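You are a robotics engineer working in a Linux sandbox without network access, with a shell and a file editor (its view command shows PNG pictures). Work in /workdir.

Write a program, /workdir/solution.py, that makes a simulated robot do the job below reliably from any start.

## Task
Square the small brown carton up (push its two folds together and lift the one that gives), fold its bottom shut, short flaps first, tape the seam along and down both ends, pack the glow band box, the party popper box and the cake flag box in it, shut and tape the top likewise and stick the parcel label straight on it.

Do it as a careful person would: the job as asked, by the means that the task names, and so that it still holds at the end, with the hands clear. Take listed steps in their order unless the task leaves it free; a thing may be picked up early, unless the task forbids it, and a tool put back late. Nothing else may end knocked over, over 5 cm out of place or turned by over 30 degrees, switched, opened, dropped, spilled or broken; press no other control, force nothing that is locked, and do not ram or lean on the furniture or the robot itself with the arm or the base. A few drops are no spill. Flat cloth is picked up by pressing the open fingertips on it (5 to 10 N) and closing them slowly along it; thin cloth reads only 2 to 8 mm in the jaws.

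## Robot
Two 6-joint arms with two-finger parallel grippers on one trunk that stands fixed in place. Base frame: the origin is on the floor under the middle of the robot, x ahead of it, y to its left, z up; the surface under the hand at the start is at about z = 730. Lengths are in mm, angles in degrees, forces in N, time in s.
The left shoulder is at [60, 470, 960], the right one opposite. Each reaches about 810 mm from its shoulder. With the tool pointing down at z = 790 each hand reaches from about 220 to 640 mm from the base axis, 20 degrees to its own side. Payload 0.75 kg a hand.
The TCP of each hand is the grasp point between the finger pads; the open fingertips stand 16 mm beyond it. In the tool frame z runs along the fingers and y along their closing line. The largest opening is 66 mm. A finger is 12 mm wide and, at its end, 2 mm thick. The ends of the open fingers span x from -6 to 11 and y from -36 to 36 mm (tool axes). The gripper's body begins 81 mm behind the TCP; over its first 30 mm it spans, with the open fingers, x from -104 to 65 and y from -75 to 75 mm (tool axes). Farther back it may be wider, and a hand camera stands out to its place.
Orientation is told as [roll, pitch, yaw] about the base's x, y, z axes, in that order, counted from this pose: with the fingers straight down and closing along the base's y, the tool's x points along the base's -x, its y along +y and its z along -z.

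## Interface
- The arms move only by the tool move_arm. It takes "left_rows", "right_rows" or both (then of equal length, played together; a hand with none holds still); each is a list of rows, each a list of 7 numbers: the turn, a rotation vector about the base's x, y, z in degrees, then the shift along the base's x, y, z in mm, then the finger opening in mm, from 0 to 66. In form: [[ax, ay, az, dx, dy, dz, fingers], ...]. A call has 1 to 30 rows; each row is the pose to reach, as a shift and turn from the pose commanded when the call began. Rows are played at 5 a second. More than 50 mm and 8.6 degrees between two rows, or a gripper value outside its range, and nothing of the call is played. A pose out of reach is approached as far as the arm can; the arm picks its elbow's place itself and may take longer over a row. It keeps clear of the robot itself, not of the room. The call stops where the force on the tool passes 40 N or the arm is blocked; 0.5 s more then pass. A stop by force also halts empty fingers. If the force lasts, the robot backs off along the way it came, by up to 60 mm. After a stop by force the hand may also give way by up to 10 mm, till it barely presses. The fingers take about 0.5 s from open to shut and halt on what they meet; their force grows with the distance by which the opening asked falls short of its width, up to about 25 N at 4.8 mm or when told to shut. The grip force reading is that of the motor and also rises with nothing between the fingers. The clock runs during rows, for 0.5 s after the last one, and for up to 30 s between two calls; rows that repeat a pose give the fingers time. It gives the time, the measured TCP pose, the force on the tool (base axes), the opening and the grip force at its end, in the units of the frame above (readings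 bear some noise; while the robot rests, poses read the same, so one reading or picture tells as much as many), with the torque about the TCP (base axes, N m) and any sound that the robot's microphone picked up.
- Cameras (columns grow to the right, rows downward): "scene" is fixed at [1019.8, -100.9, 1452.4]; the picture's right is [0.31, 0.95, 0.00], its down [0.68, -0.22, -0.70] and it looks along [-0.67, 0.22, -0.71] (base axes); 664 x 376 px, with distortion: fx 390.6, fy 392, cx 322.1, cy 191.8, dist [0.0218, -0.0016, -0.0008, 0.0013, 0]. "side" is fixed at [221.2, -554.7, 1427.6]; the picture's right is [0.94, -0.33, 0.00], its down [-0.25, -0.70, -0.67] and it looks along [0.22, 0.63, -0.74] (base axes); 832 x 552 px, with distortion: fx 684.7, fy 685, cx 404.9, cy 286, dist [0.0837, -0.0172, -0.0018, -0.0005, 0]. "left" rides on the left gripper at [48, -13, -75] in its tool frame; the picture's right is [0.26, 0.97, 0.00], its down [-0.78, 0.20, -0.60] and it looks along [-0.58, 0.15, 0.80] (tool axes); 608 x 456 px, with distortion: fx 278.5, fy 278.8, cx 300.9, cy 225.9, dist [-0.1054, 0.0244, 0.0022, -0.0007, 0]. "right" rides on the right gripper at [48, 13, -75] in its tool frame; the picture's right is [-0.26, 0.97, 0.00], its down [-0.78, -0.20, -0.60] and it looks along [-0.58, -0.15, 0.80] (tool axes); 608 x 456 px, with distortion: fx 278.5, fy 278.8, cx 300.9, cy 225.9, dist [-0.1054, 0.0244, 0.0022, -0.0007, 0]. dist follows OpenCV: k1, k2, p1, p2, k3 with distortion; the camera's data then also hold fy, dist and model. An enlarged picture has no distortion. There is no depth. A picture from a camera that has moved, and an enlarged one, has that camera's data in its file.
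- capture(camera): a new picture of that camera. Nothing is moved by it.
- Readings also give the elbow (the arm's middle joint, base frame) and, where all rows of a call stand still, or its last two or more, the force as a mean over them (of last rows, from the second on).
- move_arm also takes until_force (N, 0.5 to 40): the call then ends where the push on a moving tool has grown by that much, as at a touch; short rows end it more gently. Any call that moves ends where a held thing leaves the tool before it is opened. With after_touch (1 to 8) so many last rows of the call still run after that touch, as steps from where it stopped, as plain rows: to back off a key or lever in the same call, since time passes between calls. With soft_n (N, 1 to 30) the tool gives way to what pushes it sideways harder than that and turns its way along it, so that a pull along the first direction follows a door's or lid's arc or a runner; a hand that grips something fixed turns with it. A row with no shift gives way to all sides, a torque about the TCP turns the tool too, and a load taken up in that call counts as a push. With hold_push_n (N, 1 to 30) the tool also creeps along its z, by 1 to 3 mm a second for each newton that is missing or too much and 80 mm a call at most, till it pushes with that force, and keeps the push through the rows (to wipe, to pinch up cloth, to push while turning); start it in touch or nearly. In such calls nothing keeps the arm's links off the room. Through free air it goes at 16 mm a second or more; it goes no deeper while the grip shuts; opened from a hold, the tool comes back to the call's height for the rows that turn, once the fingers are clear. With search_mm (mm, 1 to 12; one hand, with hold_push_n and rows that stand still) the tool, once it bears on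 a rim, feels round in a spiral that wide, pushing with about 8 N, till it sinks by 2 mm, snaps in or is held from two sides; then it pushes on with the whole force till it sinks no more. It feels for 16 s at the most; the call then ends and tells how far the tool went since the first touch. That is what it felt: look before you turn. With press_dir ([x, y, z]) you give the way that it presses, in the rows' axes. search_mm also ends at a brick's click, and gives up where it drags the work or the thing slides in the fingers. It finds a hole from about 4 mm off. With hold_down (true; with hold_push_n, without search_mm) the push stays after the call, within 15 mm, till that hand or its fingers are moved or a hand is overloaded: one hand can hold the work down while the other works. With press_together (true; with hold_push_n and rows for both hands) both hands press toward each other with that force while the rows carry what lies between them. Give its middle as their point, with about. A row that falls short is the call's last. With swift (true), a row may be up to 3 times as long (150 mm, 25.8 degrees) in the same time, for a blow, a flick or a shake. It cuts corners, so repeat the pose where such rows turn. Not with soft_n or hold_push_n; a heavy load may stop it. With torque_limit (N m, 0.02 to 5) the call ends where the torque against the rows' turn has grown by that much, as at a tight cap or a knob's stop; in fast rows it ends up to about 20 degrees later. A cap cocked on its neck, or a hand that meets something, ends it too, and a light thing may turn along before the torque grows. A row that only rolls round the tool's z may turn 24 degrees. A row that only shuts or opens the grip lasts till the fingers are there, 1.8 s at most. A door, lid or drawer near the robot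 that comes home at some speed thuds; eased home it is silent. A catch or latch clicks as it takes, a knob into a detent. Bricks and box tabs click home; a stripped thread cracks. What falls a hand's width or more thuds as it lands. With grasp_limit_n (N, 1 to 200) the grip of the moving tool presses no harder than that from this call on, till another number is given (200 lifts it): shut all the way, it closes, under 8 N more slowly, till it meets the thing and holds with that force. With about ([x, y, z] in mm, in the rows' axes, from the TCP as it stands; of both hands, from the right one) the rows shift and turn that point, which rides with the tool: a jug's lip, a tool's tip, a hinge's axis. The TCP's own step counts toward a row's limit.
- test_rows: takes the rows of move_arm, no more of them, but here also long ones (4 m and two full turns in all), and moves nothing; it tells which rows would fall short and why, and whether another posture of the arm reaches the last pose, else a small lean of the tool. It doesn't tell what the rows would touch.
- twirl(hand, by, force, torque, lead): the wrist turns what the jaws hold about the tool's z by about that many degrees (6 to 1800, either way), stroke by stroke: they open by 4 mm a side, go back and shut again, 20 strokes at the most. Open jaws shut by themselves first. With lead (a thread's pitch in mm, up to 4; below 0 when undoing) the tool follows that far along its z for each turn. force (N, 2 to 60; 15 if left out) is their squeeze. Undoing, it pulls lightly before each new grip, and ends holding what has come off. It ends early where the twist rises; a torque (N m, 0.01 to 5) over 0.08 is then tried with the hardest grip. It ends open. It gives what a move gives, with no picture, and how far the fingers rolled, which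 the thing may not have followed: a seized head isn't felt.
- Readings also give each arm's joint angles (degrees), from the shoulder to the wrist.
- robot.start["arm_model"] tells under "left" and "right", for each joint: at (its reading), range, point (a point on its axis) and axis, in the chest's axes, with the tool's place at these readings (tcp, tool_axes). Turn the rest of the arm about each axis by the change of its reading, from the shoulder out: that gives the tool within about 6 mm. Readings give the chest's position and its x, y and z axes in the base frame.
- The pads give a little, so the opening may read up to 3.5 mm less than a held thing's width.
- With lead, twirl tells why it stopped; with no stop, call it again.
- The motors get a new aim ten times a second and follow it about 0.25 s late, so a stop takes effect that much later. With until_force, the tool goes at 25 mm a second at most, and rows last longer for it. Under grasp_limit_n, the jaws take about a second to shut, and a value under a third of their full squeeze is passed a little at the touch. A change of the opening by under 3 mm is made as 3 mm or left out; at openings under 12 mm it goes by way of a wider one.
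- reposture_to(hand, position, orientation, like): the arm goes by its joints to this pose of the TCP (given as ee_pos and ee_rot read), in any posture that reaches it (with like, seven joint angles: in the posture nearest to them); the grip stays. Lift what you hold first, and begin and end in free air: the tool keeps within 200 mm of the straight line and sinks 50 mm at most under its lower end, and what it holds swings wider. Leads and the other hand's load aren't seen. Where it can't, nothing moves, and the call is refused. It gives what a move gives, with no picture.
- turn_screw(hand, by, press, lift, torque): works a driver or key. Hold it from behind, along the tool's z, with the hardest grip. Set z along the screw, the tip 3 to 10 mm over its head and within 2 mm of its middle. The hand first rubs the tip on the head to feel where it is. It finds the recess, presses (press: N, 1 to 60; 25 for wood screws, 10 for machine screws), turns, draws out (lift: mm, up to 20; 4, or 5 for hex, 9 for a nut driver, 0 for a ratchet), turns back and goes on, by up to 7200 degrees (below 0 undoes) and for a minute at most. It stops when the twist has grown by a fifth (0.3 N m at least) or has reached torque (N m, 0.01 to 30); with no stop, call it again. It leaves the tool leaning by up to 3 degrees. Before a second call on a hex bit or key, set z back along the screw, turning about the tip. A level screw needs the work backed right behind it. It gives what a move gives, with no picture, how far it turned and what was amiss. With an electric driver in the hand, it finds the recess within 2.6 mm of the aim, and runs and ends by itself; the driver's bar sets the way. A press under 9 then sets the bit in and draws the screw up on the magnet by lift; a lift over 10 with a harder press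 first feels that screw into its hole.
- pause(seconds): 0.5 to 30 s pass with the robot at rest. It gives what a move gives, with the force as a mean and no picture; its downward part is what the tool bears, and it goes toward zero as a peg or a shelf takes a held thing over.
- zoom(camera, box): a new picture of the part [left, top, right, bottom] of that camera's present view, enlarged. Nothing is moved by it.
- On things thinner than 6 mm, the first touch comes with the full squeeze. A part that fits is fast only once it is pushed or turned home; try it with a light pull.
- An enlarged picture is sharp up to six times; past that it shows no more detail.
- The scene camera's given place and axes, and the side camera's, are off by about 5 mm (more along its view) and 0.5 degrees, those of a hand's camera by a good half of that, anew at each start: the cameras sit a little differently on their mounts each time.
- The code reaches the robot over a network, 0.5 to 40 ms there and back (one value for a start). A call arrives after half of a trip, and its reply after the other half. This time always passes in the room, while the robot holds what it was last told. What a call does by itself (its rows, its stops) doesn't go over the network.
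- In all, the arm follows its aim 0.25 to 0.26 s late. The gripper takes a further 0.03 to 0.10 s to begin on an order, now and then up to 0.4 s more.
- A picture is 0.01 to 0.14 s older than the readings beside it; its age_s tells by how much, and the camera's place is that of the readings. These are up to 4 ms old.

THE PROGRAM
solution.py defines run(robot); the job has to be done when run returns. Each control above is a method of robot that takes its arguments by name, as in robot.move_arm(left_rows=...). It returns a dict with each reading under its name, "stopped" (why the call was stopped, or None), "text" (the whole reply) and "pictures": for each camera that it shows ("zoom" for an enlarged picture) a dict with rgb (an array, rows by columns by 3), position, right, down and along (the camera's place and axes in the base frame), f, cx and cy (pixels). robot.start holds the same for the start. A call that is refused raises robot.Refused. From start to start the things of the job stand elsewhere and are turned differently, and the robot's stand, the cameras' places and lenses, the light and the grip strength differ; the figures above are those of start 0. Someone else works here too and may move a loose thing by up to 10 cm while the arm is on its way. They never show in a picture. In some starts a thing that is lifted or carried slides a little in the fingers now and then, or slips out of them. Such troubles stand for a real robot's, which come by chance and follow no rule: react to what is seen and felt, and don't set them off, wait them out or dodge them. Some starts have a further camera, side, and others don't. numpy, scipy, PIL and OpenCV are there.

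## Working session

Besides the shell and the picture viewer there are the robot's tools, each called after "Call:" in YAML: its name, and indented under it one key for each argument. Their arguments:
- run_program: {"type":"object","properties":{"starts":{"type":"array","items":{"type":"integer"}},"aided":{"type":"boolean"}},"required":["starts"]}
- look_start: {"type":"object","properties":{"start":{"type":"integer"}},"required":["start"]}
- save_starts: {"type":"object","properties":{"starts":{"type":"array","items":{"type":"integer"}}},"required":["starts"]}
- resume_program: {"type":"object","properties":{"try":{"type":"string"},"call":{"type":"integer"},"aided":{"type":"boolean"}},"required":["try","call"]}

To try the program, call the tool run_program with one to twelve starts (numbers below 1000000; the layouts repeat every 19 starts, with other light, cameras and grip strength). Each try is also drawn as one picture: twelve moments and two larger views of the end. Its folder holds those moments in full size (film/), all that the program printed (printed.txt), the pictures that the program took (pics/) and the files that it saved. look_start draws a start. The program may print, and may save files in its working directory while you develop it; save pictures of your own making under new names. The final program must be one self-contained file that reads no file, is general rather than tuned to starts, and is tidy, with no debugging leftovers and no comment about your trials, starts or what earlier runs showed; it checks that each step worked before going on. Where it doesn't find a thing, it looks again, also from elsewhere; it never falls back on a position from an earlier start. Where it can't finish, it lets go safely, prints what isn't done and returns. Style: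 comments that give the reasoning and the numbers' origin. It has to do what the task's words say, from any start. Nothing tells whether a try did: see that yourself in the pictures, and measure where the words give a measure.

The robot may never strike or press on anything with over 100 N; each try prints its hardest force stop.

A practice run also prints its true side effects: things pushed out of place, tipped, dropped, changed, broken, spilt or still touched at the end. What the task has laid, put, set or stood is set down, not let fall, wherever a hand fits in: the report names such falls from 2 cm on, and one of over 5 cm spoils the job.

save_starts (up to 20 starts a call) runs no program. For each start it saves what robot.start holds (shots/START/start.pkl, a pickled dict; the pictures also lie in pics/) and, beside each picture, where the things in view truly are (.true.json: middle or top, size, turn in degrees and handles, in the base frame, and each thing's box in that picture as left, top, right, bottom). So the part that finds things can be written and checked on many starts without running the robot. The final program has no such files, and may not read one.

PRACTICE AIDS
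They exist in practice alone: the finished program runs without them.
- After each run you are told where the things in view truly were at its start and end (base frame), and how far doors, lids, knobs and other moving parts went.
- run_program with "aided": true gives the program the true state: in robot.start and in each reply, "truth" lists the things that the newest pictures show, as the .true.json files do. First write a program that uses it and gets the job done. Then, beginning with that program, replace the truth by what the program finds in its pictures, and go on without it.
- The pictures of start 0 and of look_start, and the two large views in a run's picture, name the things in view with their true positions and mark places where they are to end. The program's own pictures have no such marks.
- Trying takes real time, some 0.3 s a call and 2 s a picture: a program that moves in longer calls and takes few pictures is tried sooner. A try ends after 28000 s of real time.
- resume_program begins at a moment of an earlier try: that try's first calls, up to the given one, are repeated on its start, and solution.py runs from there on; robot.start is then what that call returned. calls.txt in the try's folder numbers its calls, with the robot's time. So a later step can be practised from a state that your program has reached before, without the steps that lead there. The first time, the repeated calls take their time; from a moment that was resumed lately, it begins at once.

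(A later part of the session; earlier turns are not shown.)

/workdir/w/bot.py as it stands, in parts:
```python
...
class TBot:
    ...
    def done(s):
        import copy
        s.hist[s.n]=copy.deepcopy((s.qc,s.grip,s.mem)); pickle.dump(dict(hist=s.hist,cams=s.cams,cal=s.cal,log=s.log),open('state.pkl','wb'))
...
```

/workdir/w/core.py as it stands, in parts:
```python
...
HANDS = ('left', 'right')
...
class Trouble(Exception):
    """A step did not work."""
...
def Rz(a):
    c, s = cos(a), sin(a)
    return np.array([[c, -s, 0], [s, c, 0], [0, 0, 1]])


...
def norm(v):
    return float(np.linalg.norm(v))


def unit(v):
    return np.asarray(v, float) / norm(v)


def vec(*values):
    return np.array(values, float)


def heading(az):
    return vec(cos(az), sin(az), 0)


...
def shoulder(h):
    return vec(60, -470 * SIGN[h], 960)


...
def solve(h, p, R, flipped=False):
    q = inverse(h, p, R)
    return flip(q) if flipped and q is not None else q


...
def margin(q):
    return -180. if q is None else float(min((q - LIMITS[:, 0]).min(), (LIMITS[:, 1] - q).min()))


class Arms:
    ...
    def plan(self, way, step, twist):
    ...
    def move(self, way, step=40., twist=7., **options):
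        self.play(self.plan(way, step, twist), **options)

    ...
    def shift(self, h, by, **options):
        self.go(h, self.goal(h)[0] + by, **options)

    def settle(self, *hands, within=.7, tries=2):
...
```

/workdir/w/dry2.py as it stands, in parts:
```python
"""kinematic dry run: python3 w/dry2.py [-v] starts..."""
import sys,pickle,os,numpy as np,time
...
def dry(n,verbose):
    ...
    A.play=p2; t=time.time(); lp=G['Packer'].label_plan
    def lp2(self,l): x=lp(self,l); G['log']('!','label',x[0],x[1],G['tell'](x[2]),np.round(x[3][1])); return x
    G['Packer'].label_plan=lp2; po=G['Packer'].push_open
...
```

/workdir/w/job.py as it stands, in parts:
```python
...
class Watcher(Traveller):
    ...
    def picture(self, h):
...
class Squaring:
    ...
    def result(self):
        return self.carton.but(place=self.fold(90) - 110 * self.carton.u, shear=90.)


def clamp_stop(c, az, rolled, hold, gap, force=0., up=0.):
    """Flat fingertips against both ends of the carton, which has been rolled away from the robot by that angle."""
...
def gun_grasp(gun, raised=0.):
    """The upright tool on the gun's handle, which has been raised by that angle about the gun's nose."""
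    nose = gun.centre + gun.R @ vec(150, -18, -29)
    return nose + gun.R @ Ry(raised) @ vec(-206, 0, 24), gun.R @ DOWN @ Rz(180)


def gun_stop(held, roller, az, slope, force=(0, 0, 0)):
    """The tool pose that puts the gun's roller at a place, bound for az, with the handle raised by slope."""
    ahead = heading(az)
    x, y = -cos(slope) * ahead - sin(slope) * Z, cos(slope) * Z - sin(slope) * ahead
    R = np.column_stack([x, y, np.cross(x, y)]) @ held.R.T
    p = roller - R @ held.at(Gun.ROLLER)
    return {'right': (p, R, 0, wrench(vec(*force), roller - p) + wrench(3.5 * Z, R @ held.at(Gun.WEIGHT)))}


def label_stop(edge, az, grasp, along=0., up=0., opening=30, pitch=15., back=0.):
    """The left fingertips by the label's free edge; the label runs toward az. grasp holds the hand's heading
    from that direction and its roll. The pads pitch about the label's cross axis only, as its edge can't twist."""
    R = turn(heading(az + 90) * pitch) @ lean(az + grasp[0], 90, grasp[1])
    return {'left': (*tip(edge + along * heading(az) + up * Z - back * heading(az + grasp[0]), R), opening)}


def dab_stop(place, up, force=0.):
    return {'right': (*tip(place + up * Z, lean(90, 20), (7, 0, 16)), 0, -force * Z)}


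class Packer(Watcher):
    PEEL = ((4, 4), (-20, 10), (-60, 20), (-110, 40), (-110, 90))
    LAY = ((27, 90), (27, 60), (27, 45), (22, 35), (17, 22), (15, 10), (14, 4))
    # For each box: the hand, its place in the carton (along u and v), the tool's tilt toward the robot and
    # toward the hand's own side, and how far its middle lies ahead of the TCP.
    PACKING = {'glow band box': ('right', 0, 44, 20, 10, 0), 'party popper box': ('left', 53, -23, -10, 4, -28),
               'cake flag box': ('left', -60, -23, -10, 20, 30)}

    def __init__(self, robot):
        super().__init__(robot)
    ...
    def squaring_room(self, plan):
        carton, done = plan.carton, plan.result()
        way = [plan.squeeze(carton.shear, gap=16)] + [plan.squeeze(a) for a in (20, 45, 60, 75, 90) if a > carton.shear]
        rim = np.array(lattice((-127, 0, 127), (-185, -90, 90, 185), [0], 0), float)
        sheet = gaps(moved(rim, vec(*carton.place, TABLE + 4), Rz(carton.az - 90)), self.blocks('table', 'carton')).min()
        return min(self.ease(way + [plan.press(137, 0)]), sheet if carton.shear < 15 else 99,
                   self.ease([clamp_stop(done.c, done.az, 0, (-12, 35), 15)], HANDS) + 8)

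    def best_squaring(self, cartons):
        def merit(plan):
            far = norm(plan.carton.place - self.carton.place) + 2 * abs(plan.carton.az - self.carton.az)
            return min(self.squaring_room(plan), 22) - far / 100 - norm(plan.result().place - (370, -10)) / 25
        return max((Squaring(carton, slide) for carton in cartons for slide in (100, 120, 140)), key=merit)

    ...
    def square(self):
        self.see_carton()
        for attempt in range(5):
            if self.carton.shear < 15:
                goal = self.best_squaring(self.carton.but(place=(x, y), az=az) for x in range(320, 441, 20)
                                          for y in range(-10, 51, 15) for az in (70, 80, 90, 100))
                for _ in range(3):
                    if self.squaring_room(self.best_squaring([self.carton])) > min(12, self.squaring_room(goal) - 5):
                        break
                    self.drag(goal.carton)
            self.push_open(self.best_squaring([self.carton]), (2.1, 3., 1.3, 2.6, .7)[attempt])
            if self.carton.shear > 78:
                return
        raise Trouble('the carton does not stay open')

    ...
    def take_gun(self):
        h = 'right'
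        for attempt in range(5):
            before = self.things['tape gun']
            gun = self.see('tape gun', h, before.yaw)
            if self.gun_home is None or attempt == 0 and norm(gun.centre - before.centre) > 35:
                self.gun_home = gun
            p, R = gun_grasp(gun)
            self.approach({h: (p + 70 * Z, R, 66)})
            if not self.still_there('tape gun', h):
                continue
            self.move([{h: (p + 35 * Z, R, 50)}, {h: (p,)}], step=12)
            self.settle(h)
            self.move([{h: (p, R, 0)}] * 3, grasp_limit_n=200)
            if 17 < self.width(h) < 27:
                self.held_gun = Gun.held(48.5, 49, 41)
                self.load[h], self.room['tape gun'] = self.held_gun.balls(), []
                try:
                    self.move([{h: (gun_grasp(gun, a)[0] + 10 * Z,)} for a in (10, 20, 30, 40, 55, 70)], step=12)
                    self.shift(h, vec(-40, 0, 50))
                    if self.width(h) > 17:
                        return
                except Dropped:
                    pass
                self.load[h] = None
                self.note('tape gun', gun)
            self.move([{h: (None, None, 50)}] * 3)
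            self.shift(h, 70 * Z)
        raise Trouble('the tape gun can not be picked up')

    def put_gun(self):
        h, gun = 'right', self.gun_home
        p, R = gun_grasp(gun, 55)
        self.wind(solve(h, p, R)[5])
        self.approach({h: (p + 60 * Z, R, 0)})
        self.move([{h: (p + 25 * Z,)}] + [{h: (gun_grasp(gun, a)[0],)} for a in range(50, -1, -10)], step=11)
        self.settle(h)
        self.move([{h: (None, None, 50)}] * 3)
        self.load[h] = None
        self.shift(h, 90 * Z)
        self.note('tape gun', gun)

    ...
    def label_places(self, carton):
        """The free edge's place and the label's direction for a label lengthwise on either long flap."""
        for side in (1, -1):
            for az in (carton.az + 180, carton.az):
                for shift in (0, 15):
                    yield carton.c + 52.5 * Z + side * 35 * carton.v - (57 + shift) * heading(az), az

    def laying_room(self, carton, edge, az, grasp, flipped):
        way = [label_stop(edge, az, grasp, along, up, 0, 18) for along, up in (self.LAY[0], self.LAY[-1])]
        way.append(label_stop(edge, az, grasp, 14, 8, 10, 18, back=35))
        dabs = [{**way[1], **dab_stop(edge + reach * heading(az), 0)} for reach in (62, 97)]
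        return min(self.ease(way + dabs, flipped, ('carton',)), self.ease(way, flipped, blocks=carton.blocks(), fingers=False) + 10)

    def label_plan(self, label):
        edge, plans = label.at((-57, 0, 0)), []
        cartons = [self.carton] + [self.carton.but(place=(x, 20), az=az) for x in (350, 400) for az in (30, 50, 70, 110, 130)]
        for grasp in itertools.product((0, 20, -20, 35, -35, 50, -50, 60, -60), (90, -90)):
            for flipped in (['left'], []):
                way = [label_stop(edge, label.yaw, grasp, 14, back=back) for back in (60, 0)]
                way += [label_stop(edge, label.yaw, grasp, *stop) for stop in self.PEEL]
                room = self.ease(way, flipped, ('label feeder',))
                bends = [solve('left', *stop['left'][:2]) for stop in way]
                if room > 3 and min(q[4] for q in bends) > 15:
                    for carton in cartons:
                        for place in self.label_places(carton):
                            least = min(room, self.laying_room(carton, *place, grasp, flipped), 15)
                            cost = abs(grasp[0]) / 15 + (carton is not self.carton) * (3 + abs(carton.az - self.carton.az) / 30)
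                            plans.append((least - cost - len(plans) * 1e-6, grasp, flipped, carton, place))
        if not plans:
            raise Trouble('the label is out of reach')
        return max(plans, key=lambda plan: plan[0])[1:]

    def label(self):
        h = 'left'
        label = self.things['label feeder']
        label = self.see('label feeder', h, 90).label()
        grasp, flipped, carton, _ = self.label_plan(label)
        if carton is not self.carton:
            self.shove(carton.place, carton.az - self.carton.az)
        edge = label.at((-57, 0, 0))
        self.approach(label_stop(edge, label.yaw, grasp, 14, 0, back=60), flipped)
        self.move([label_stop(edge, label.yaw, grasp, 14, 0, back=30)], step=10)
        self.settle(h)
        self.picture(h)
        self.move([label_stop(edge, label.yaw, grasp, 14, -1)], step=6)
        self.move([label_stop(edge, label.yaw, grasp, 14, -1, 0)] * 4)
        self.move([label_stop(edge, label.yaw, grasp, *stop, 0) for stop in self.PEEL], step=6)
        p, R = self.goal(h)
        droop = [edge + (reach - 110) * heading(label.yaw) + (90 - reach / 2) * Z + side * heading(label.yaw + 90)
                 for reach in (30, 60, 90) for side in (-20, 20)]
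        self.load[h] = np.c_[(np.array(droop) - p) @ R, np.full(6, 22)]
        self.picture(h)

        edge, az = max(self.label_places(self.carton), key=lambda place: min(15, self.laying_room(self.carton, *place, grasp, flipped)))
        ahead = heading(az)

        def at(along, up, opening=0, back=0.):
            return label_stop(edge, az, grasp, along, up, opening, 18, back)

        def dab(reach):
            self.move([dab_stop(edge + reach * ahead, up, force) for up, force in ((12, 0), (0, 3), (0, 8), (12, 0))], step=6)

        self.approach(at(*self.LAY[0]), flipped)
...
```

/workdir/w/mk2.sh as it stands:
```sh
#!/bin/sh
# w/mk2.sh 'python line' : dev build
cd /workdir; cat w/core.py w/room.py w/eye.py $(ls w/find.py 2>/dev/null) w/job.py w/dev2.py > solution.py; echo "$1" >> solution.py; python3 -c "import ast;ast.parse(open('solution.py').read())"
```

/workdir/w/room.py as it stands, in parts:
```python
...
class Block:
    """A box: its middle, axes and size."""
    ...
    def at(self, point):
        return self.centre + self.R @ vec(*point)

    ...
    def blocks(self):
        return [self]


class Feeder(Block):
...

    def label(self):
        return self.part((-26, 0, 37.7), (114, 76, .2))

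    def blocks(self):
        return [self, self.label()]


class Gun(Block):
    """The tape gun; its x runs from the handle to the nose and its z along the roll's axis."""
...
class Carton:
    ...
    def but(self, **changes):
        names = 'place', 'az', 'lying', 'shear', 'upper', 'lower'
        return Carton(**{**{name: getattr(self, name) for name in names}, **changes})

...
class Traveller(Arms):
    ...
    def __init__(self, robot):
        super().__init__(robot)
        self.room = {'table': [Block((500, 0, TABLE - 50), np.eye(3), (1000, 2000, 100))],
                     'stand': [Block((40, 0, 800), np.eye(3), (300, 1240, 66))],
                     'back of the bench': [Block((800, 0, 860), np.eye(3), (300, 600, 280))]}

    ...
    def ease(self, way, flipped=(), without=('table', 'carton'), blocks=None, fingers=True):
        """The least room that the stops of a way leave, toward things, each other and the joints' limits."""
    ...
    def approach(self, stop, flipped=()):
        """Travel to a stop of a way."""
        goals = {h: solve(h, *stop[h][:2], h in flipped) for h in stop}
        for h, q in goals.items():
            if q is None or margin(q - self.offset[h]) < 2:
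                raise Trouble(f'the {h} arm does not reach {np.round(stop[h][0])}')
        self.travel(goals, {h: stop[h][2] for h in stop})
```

View /workdir/w/m1.png

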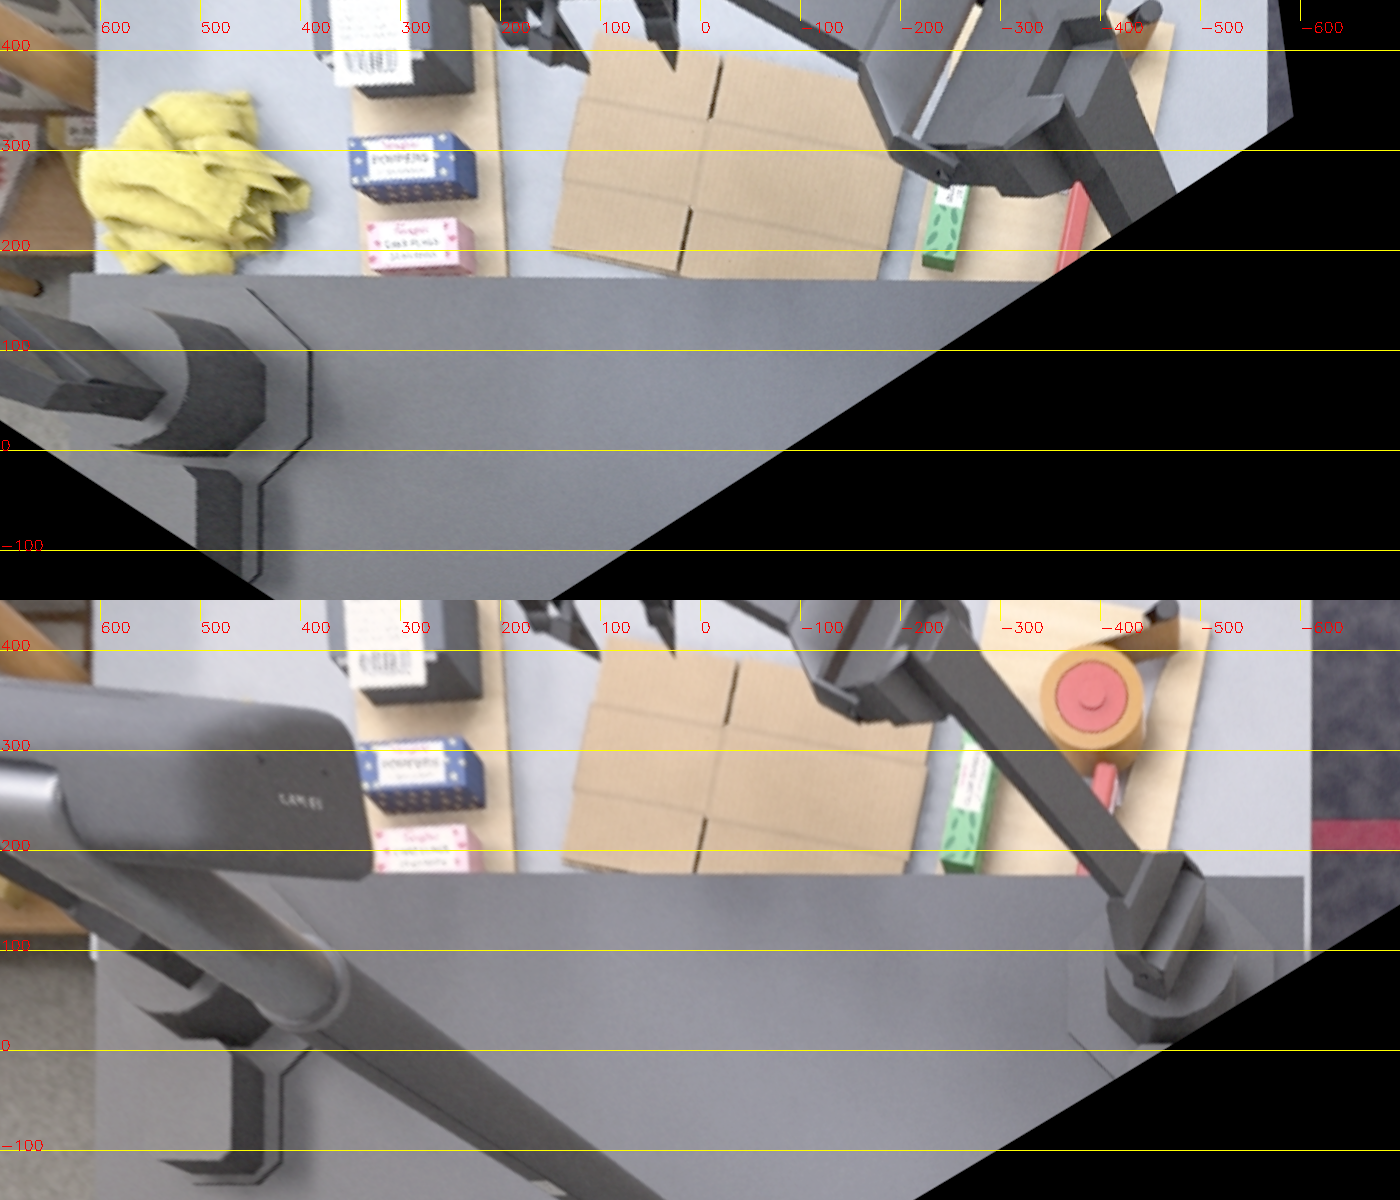

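```bash
cd /workdir; python3 - <<'E'
import re
def sub(f,a,b):
    s=open(f).read(); assert s.count(a)==1,(a,s.count(a)); open(f,'w').write(s.replace(a,b))
sub('w/room.py',"Block((40, 0, 800), np.eye(3), (300, 1240, 66))","Block((28, 0, 800), np.eye(3), (300, 1240, 66))")
J='w/job.py'
sub(J,'''def gun_stop(held''','''def reachable_gun(gun):
    """The gun, turned about its grip by as little as keeps the last joint off its stop during the lift.
    Jaws that close askew by that much turn the gun with them."""
    for twist in (0, 3, -3, 6, -6, 9, -9, 12, -12):
        grip = gun_grasp(gun)[0]
        turned = Gun(grip + Rz(twist) @ (gun.centre - grip), Rz(twist) @ gun.R)
        way = [solve('right', *gun_grasp(turned, raised)) for raised in (0, 40, 70)]
        if min(margin(q) for q in way) > 5.5 and way[0][5] * way[-1][5] > 0:
            return turned
    raise Trouble('the tape gun is out of reach')


def gun_stop(held''')
sub(J,'''            p, R = gun_grasp(gun)
            self.approach({h: (p + 70 * Z, R, 66)})
''','''            gun = reachable_gun(gun)
            p, R = gun_grasp(gun)
            self.approach({h: (p + 70 * Z, R, 66)})
''')
sub(J,'''self.shift(h, vec(-40, 0, 50))''','''self.shift(h, 50 * Z - 40 * unit((p - shoulder(h)) * (X + Y)))''')
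sub(J,"h, gun = 'right', self.gun_home\n","h, gun = 'right', reachable_gun(self.gun_home)\n")
sub(J,"self.ease([clamp_stop(done.c, done.az, 0, (-12, 35), 15)], HANDS) + 8)","self.ease([clamp_stop(done.c, done.az, 0, (-12, 35), 15)], HANDS) + 4)")
sub(J,'''                goal = self.best_squaring(self.carton.but(place=(x, y), az=az) for x in range(320, 441, 20)
                                          for y in range(-10, 51, 15) for az in (70, 80, 90, 100))
''','''                goal = self.best_squaring(self.carton.but(place=(x, y), az=az) for x in range(300, 461, 32)
                                          for y in range(-20, 61, 20) for az in range(60, 121, 12))
                for size in (1, .5):
                    near = itertools.product((0, -16 * size, 16 * size), (0, -10 * size, 10 * size), (0, -6 * size, 6 * size))
                    goal = self.best_squaring(goal.carton.but(place=goal.carton.place + (x, y), az=goal.carton.az + az)
                                              for x, y, az in near)
''')
sub(J,"far = norm(plan.carton.place - self.carton.place) + 2 * abs(plan.carton.az - self.carton.az)\n            return min(self.squaring_room(plan), 22) - far / 100 - norm(plan.result().place - (370, -10)) / 25",
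"far = norm(plan.carton.place - self.carton.place) + abs(plan.carton.az - self.carton.az)\n            askew = norm(plan.result().place - (370, -10)) + 3 * abs(plan.carton.az - 88) + plan.slide\n            return min(self.squaring_room(plan), 20) - far / 100 - askew / 25")
sub(J,"opening=30, pitch=15., back=0.):","opening=34, pitch=25., back=0.):")
sub(J,"PEEL = ((4, 4), (-20, 10), (-60, 20), (-110, 40), (-110, 90))","PEEL = ((15, 6), (15, 16), (12, 35), (5, 60), (-10, 90), (-20, 120))")
s=open(J).read(); a=s.index("    def laying_room("); b=s.index("    def label(self):")
s=s[:a]+'''    def laying_room(self, carton, edge, az, grasp, flipped):
        way = [label_stop(edge, az, grasp, along, up, 0, 18) for along, up in (self.LAY[0], self.LAY[-1])]
        way.append(label_stop(edge, az, grasp, 14, 8, 10, 18, back=35))
        if any(q is None or q[4] < 14 for q in (solve('left', *stop['left'][:2]) for stop in way)):
            return -99
        dabs = [{**way[1], **dab_stop(edge + reach * heading(az), 0)} for reach in (62, 97)]
        return min(self.ease(way + dabs, flipped, ('carton',)), self.ease(way, flipped, blocks=carton.blocks(), fingers=False) + 10)

    def laying(self, carton, grasp):
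        """The room, the wrist's side, the free edge's place and the label's direction for the best way to lay it."""
        options = [(min(15, self.laying_room(carton, *place, grasp, flipped)), flipped, *place)
                   for place in self.label_places(carton) for flipped in (['left'], [])]
        return max(options, key=lambda option: option[0])

    def label_plan(self, label):
        edge, plans = label.at((-57, 0, 0)), []
        cartons = [self.carton] + [self.carton.but(place=(x, 10), az=az) for x in (380, 410) for az in (50, 70, 90, 110)]
        for grasp in itertools.product((0, 15, -15, 30, -30, 45, -45, 60, -60, 70, -70), (90, -90)):
            way = [label_stop(edge, label.yaw, grasp, -20, up) for up in (60, 6)]
            way += [label_stop(edge, label.yaw, grasp, *stop) for stop in self.PEEL]
            room, flipped = max((min(self.ease(way, flipped, ('label feeder',)), 15), flipped) for flipped in (['left'], []))
            if room > 3 and min(solve('left', *stop['left'][:2])[4] for stop in way) > 14:
                for carton in cartons:
                    cost = abs(grasp[0]) / 15 + (carton is not self.carton) * (3 + abs(carton.az - self.carton.az) / 30)
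                    plans.append((min(room, self.laying(carton, grasp)[0]) - cost, grasp, flipped, carton))
                if max(plan[0] for plan in plans) > 8:
                    break
        if not plans:
            raise Trouble('the label is out of reach')
        return max(plans, key=lambda plan: plan[0])[1:]

'''+s[b:]
open(J,'w').write(s)
sub(J,"grasp, flipped, carton, _ = self.label_plan(label)","grasp, flipped, carton = self.label_plan(label)")
sub(J,'''        self.approach(label_stop(edge, label.yaw, grasp, 14, 0, back=60), flipped)
        self.move([label_stop(edge, label.yaw, grasp, 14, 0, back=30)], step=10)
        self.settle(h)
        self.picture(h)
        self.move([label_stop(edge, label.yaw, grasp, 14, -1)], step=6)
        self.move([label_stop(edge, label.yaw, grasp, 14, -1, 0)] * 4)
        self.move([label_stop(edge, label.yaw, grasp, *stop, 0) for stop in self.PEEL], step=6)
        p, R = self.goal(h)
        droop = [edge + (reach - 110) * heading(label.yaw) + (90 - reach / 2) * Z + side * heading(label.yaw + 90)
''','''        self.approach(label_stop(edge, label.yaw, grasp, -20, 60), flipped)
        self.move([label_stop(edge, label.yaw, grasp, -20, 6), label_stop(edge, label.yaw, grasp, -10, 6)], step=10)
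        self.settle(h)
        self.picture(h)
        self.move([label_stop(edge, label.yaw, grasp, *self.PEEL[0])], step=6)
        self.move([label_stop(edge, label.yaw, grasp, *self.PEEL[0], 0)] * 4)
        self.move([label_stop(edge, label.yaw, grasp, *stop, 0) for stop in self.PEEL], step=6)
        p, R = self.goal(h)
        droop = [p + (reach + 10) * heading(label.yaw) - reach * .65 * Z + side * heading(label.yaw + 90)
''')
sub(J,"        edge, az = max(self.label_places(self.carton), key=lambda place: min(15, self.laying_room(self.carton, *place, grasp, flipped)))\n","        _, flipped, edge, az = self.laying(self.carton, grasp)\n")
sub('w/dry2.py',"G['tell'](x[2]),np.round(x[3][1]))","G['tell'](x[2])[:18],self.laying(x[2],x[0]))")
E
cat > w/dry.sh <<'E'
#!/bin/sh
cd /workdir; OMP_NUM_THREADS=1 python3 w/dry2.py "$@" > /tmp/dry.txt 2>&1; grep -E "^[0-9]|FAILED|! square|! label|Error" /tmp/dry.txt | tr '\n' ' ' | sed 's/ \([0-9]*: calls\)/\n\1/g; s/  */ /g; s/array//g' | cut -c1-260; echo
grep -E "^[0-9]|^   ! [0-9]" /tmp/dry.txt | sed "s/'//g" | awk '/^[0-9]/{n=$1; next} {k=$2; $1="";$2=""; if(a[k] !~ $0) a[k]=a[k] " " n $0} END{for(k in a) print k, a[k]}' | sed 's/  */ /g' | sort -n | cut -c1-300
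E
sed -i 's/if(a\[k\] !~ $0)/if(index(a[k],$0)==0)/' w/dry.sh; chmod +x w/dry.sh; w/mk2.sh ''; w/dry.sh
```

```text
0: calls 504 pics 110 robot 990s cpu 9s ! square [380,45] az 81.0 sh 2 120 17 ! label (0, 90) ['left'] [350,0] az 84.0 sh (15, ['left'], ([390.76638874, 53.02925182, 834.5 ]), np.float64(264.0))
1: calls 503 pics 110 robot 986s cpu 10s ! square [356,25] az 90.0 sh 2 100 21 ! label (0, 90) ['left'] [350,0] az 84.0 sh (15, ['left'], ([390.76638874, 53.02925182, 834.5 ]), np.float64(264.0))
2: calls 497 pics 110 robot 938s cpu 9s ! square [324,40] az 84.0 sh 2 100 22 ! label (0, 90) ['left'] [350,0] az 84.0 sh (15, ['left'], ([390.76638874, 53.02925182, 834.5 ]), np.float64(264.0))
3: calls 504 pics 110 robot 985s cpu 9s ! square [396,20] az 108.0 sh 2 140 20 ! label (0, 90) ['left'] [350,0] az 84.0 sh (15, ['left'], ([390.76638874, 53.02925182, 834.5 ]), np.float64(264.0))
4: calls 503 pics 110 robot 986s cpu 10s ! square [372,20] az 108.0 sh 2 140 16 ! label (0, 90) ['left'] [350,0] az 84.0 sh (15, ['left'], ([390.76638874, 53.02925182, 834.5 ]), np.float64(264.0))
5: calls 515 pics 112 robot 1020s cpu 10s ! square [372,30] az 66.0 sh 2 100 2 ! label (45, 90) [] [380,10] az 70.0 s (15, ['left'], ([366.60590644, 75.5331844 , 834.5 ]), 250)
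6: calls 509 pics 112 robot 981s cpu 10s ! square [420,20] az 69.0 sh 2 100 3 ! label (45, 90) [] [380,10] az 70.0 s (15, ['left'], ([366.60590644, 75.5331844 , 834.5 ]), 250)
7: calls 504 pics 110 robot 987s cpu 10s ! square [332,40] az 84.0 sh 2 100 -1 ! label (0, 90) ['left'] [350,0] az 84.0 sh (15, ['left'], ([390.76638874, 53.02925182, 834.5 ]), np.float64(264.0))
8: calls 498 pics 110 robot 940s cpu 9s ! square [284,15] az 90.0 sh 2 120 14 ! label (0, 90) ['left'] [350,0] az 84.0 sh (15, ['left'], ([390.76638874, 53.02925182, 834.5 ]), np.float64(264.0))
9: calls 514 pics 112 robot 1013s cpu 11s ! square [404,50] az 75.0 sh 2 120 4 ! label (70, 90) [] [380,10] az 50.0 s (15, ['left'], ([389.82733824, 76.1620996 , 834.5 ]), 230)
10: calls 504 pics 110 robot 988s cpu 10s ! square [404,0] az 111.0 sh 2 120 18 ! label (0, 90) ['left'] [350,0] az 84.0 sh (15, ['left'], ([390.76638874, 53.02925182, 834.5 ]), np.float64(264.0))
11: calls 490 pics 110 robot 919s cpu 9s ! square [388,-10] az 87.0 sh 2 100 20 ! label (0, 90) ['left'] [350,0] az 84.0 sh (15, ['left'], ([390.76638874, 53.02925182, 834.5 ]), np.float64(264.0))
12: calls 503 pics 110 robot 984s cpu 9s ! square [372,45] az 105.0 sh 2 140 14 ! label (0, 90) ['left'] [350,0] az 84.0 sh (15, ['left'], ([390.76638874, 53.02925182, 834.5 ]), np.float64(264.0))
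13: calls 504 pics 110 robot 984s cpu 9s ! square [388,35] az 87.0 sh 2 100 0 ! label (0, 90) ['left'] [350,0] az 84.0 sh (15, ['left'], ([390.76638874, 53.02925182, 834.5 ]), np.float64(264.0))
14: calls 503 pics 110 robot 983s cpu 9s ! square [340,40] az 93.0 sh 2 100 21 ! label (0, 90) ['left'] [350,0] az 84.0 sh (15, ['left'], ([390.76638874, 53.02925182, 834.5 ]), np.float64(264.0))
15: calls 497 pics 110 robot 943s cpu 9s ! square [300,50] az 84.0 sh 2 100 10 ! label (0, 90) ['left'] [350,0] az 84.0 sh (15, ['left'], ([390.76638874, 53.02925182, 834.5 ]), np.float64(264.0))
16: calls 514 pics 112 robot 1006s cpu 11s ! square [436,5] az 84.0 sh 2 [ 100 6 ! label (60, 90) [] [410,10] az 70.0 s (15, ['left'], ([396.60590644, 75.5331844 , 834.5 ]), 250)
17: calls 504 pics 110 robot 988s cpu 9s ! square [380,45] az 108.0 sh 2 120 9 ! label (0, 90) ['left'] [350,0] az 84.0 sh (15, ['left'], ([390.76638874, 53.02925182, 834.5 ]), np.float64(264.0))
18: calls 504 pics 110 robot 986s cpu 9s ! square [380,30] az 81.0 sh 2 100 20 ! label (0, 90) ['left'] [350,0] az 84.0 sh (15, ['left'], ([390.76638874, 53.02925182, 834.5 ]), np.float64(264.0)) 

0:calibrate:788 1: {r reach: -8} 4: {r reach: -6} 6: {r reach: 2} 17: {r reach: 5}
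1:push_open:1037 4: {l q4: 8} 5: {l party popper box: 6, r q4: 3, r glow band box: 2} 6: {l party popper box: 3, r tape gun board: 2} 7: {l party popper box: -1, l label feeder: 1, l order board: -1, r glow band box: 1} 9: {l party popper box: 5, l label feeder: 6, r glow band box: 3} 13: {l party p
1:push_open:1040 5: {l party popper box: 5, r q4: 3, r glow band box: 2} 6: {l party popper box: 2, r tape gun board: 3} 7: {l party popper box: 0, l label feeder: -1, l order board: -1, r glow band box: 0} 9: {l party popper box: 4, l label feeder: 4, r glow band box: 5} 13: {l party popper box: 2,
1:push_open:1042 5: {r q4: 3, r glow band box: 8} 7: {l party popper box: 4, l order board: 4, r glow band box: 7} 13: {l order board: 5} 16: {l label feeder: 7}
1:push_open:1047 5: {r q4: 4} 7: {l party popper box: 7} 7: {l order board: 2}
1:push_open:1054 7: {l party popper box: -5, l order board: 7} 13: {l party popper box: 2, l order board: 7}
2:roll:1072 5: {r stand: -2} 15: {r stand: 7}
2:roll:1074 5: {r stand: -1} 15: {r stand: 7}
5:take_gun:1238 13: {r back of the bench: 7}
7:strip:1306 0: {r joints: 7}
7:take_gun:1238 13: {r back of the bench: 7}
8:roll:1076 4: {l label feeder: 4} 10: {l label feeder: 1} 11: {l label feeder: 7}
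8:turn_over:1100 0: {l reach: 1}
11:pack:1344 0: {l label feeder: 7} 10: {l label feeder: 6}
11:pack:1370 0: {l reach: 6}
11:pack:1376 0: {l reach: 6}
12:pack:1342 10: {l stand: 3}
12:pack:1344 10: {l stand: -5}
12:pack:1345 10: {l stand: -5}
12:pack:1346 10: {l stand: -5}
15:take_gun:1238 13: {r back of the bench: 7}
16:shove:1123 0: {l q4: 7} 0: {r q4: 6}
17:take_gun:1238 13: {r back of the bench: 7}
18:dab:1447 0: {hands: 0} 5: {hands: 8} 5: {hands: -7} 9: {hands: 6} 9: {hands: -9} 16: {hands: 7} 16: {hands: -8}
18:label:1458 0: {hands: 5} 5: {hands: 0} 9: {hands: -2} 16: {hands: -1}
18:label:1462 9: {r reach: 6} 16: {r reach: 2}
```

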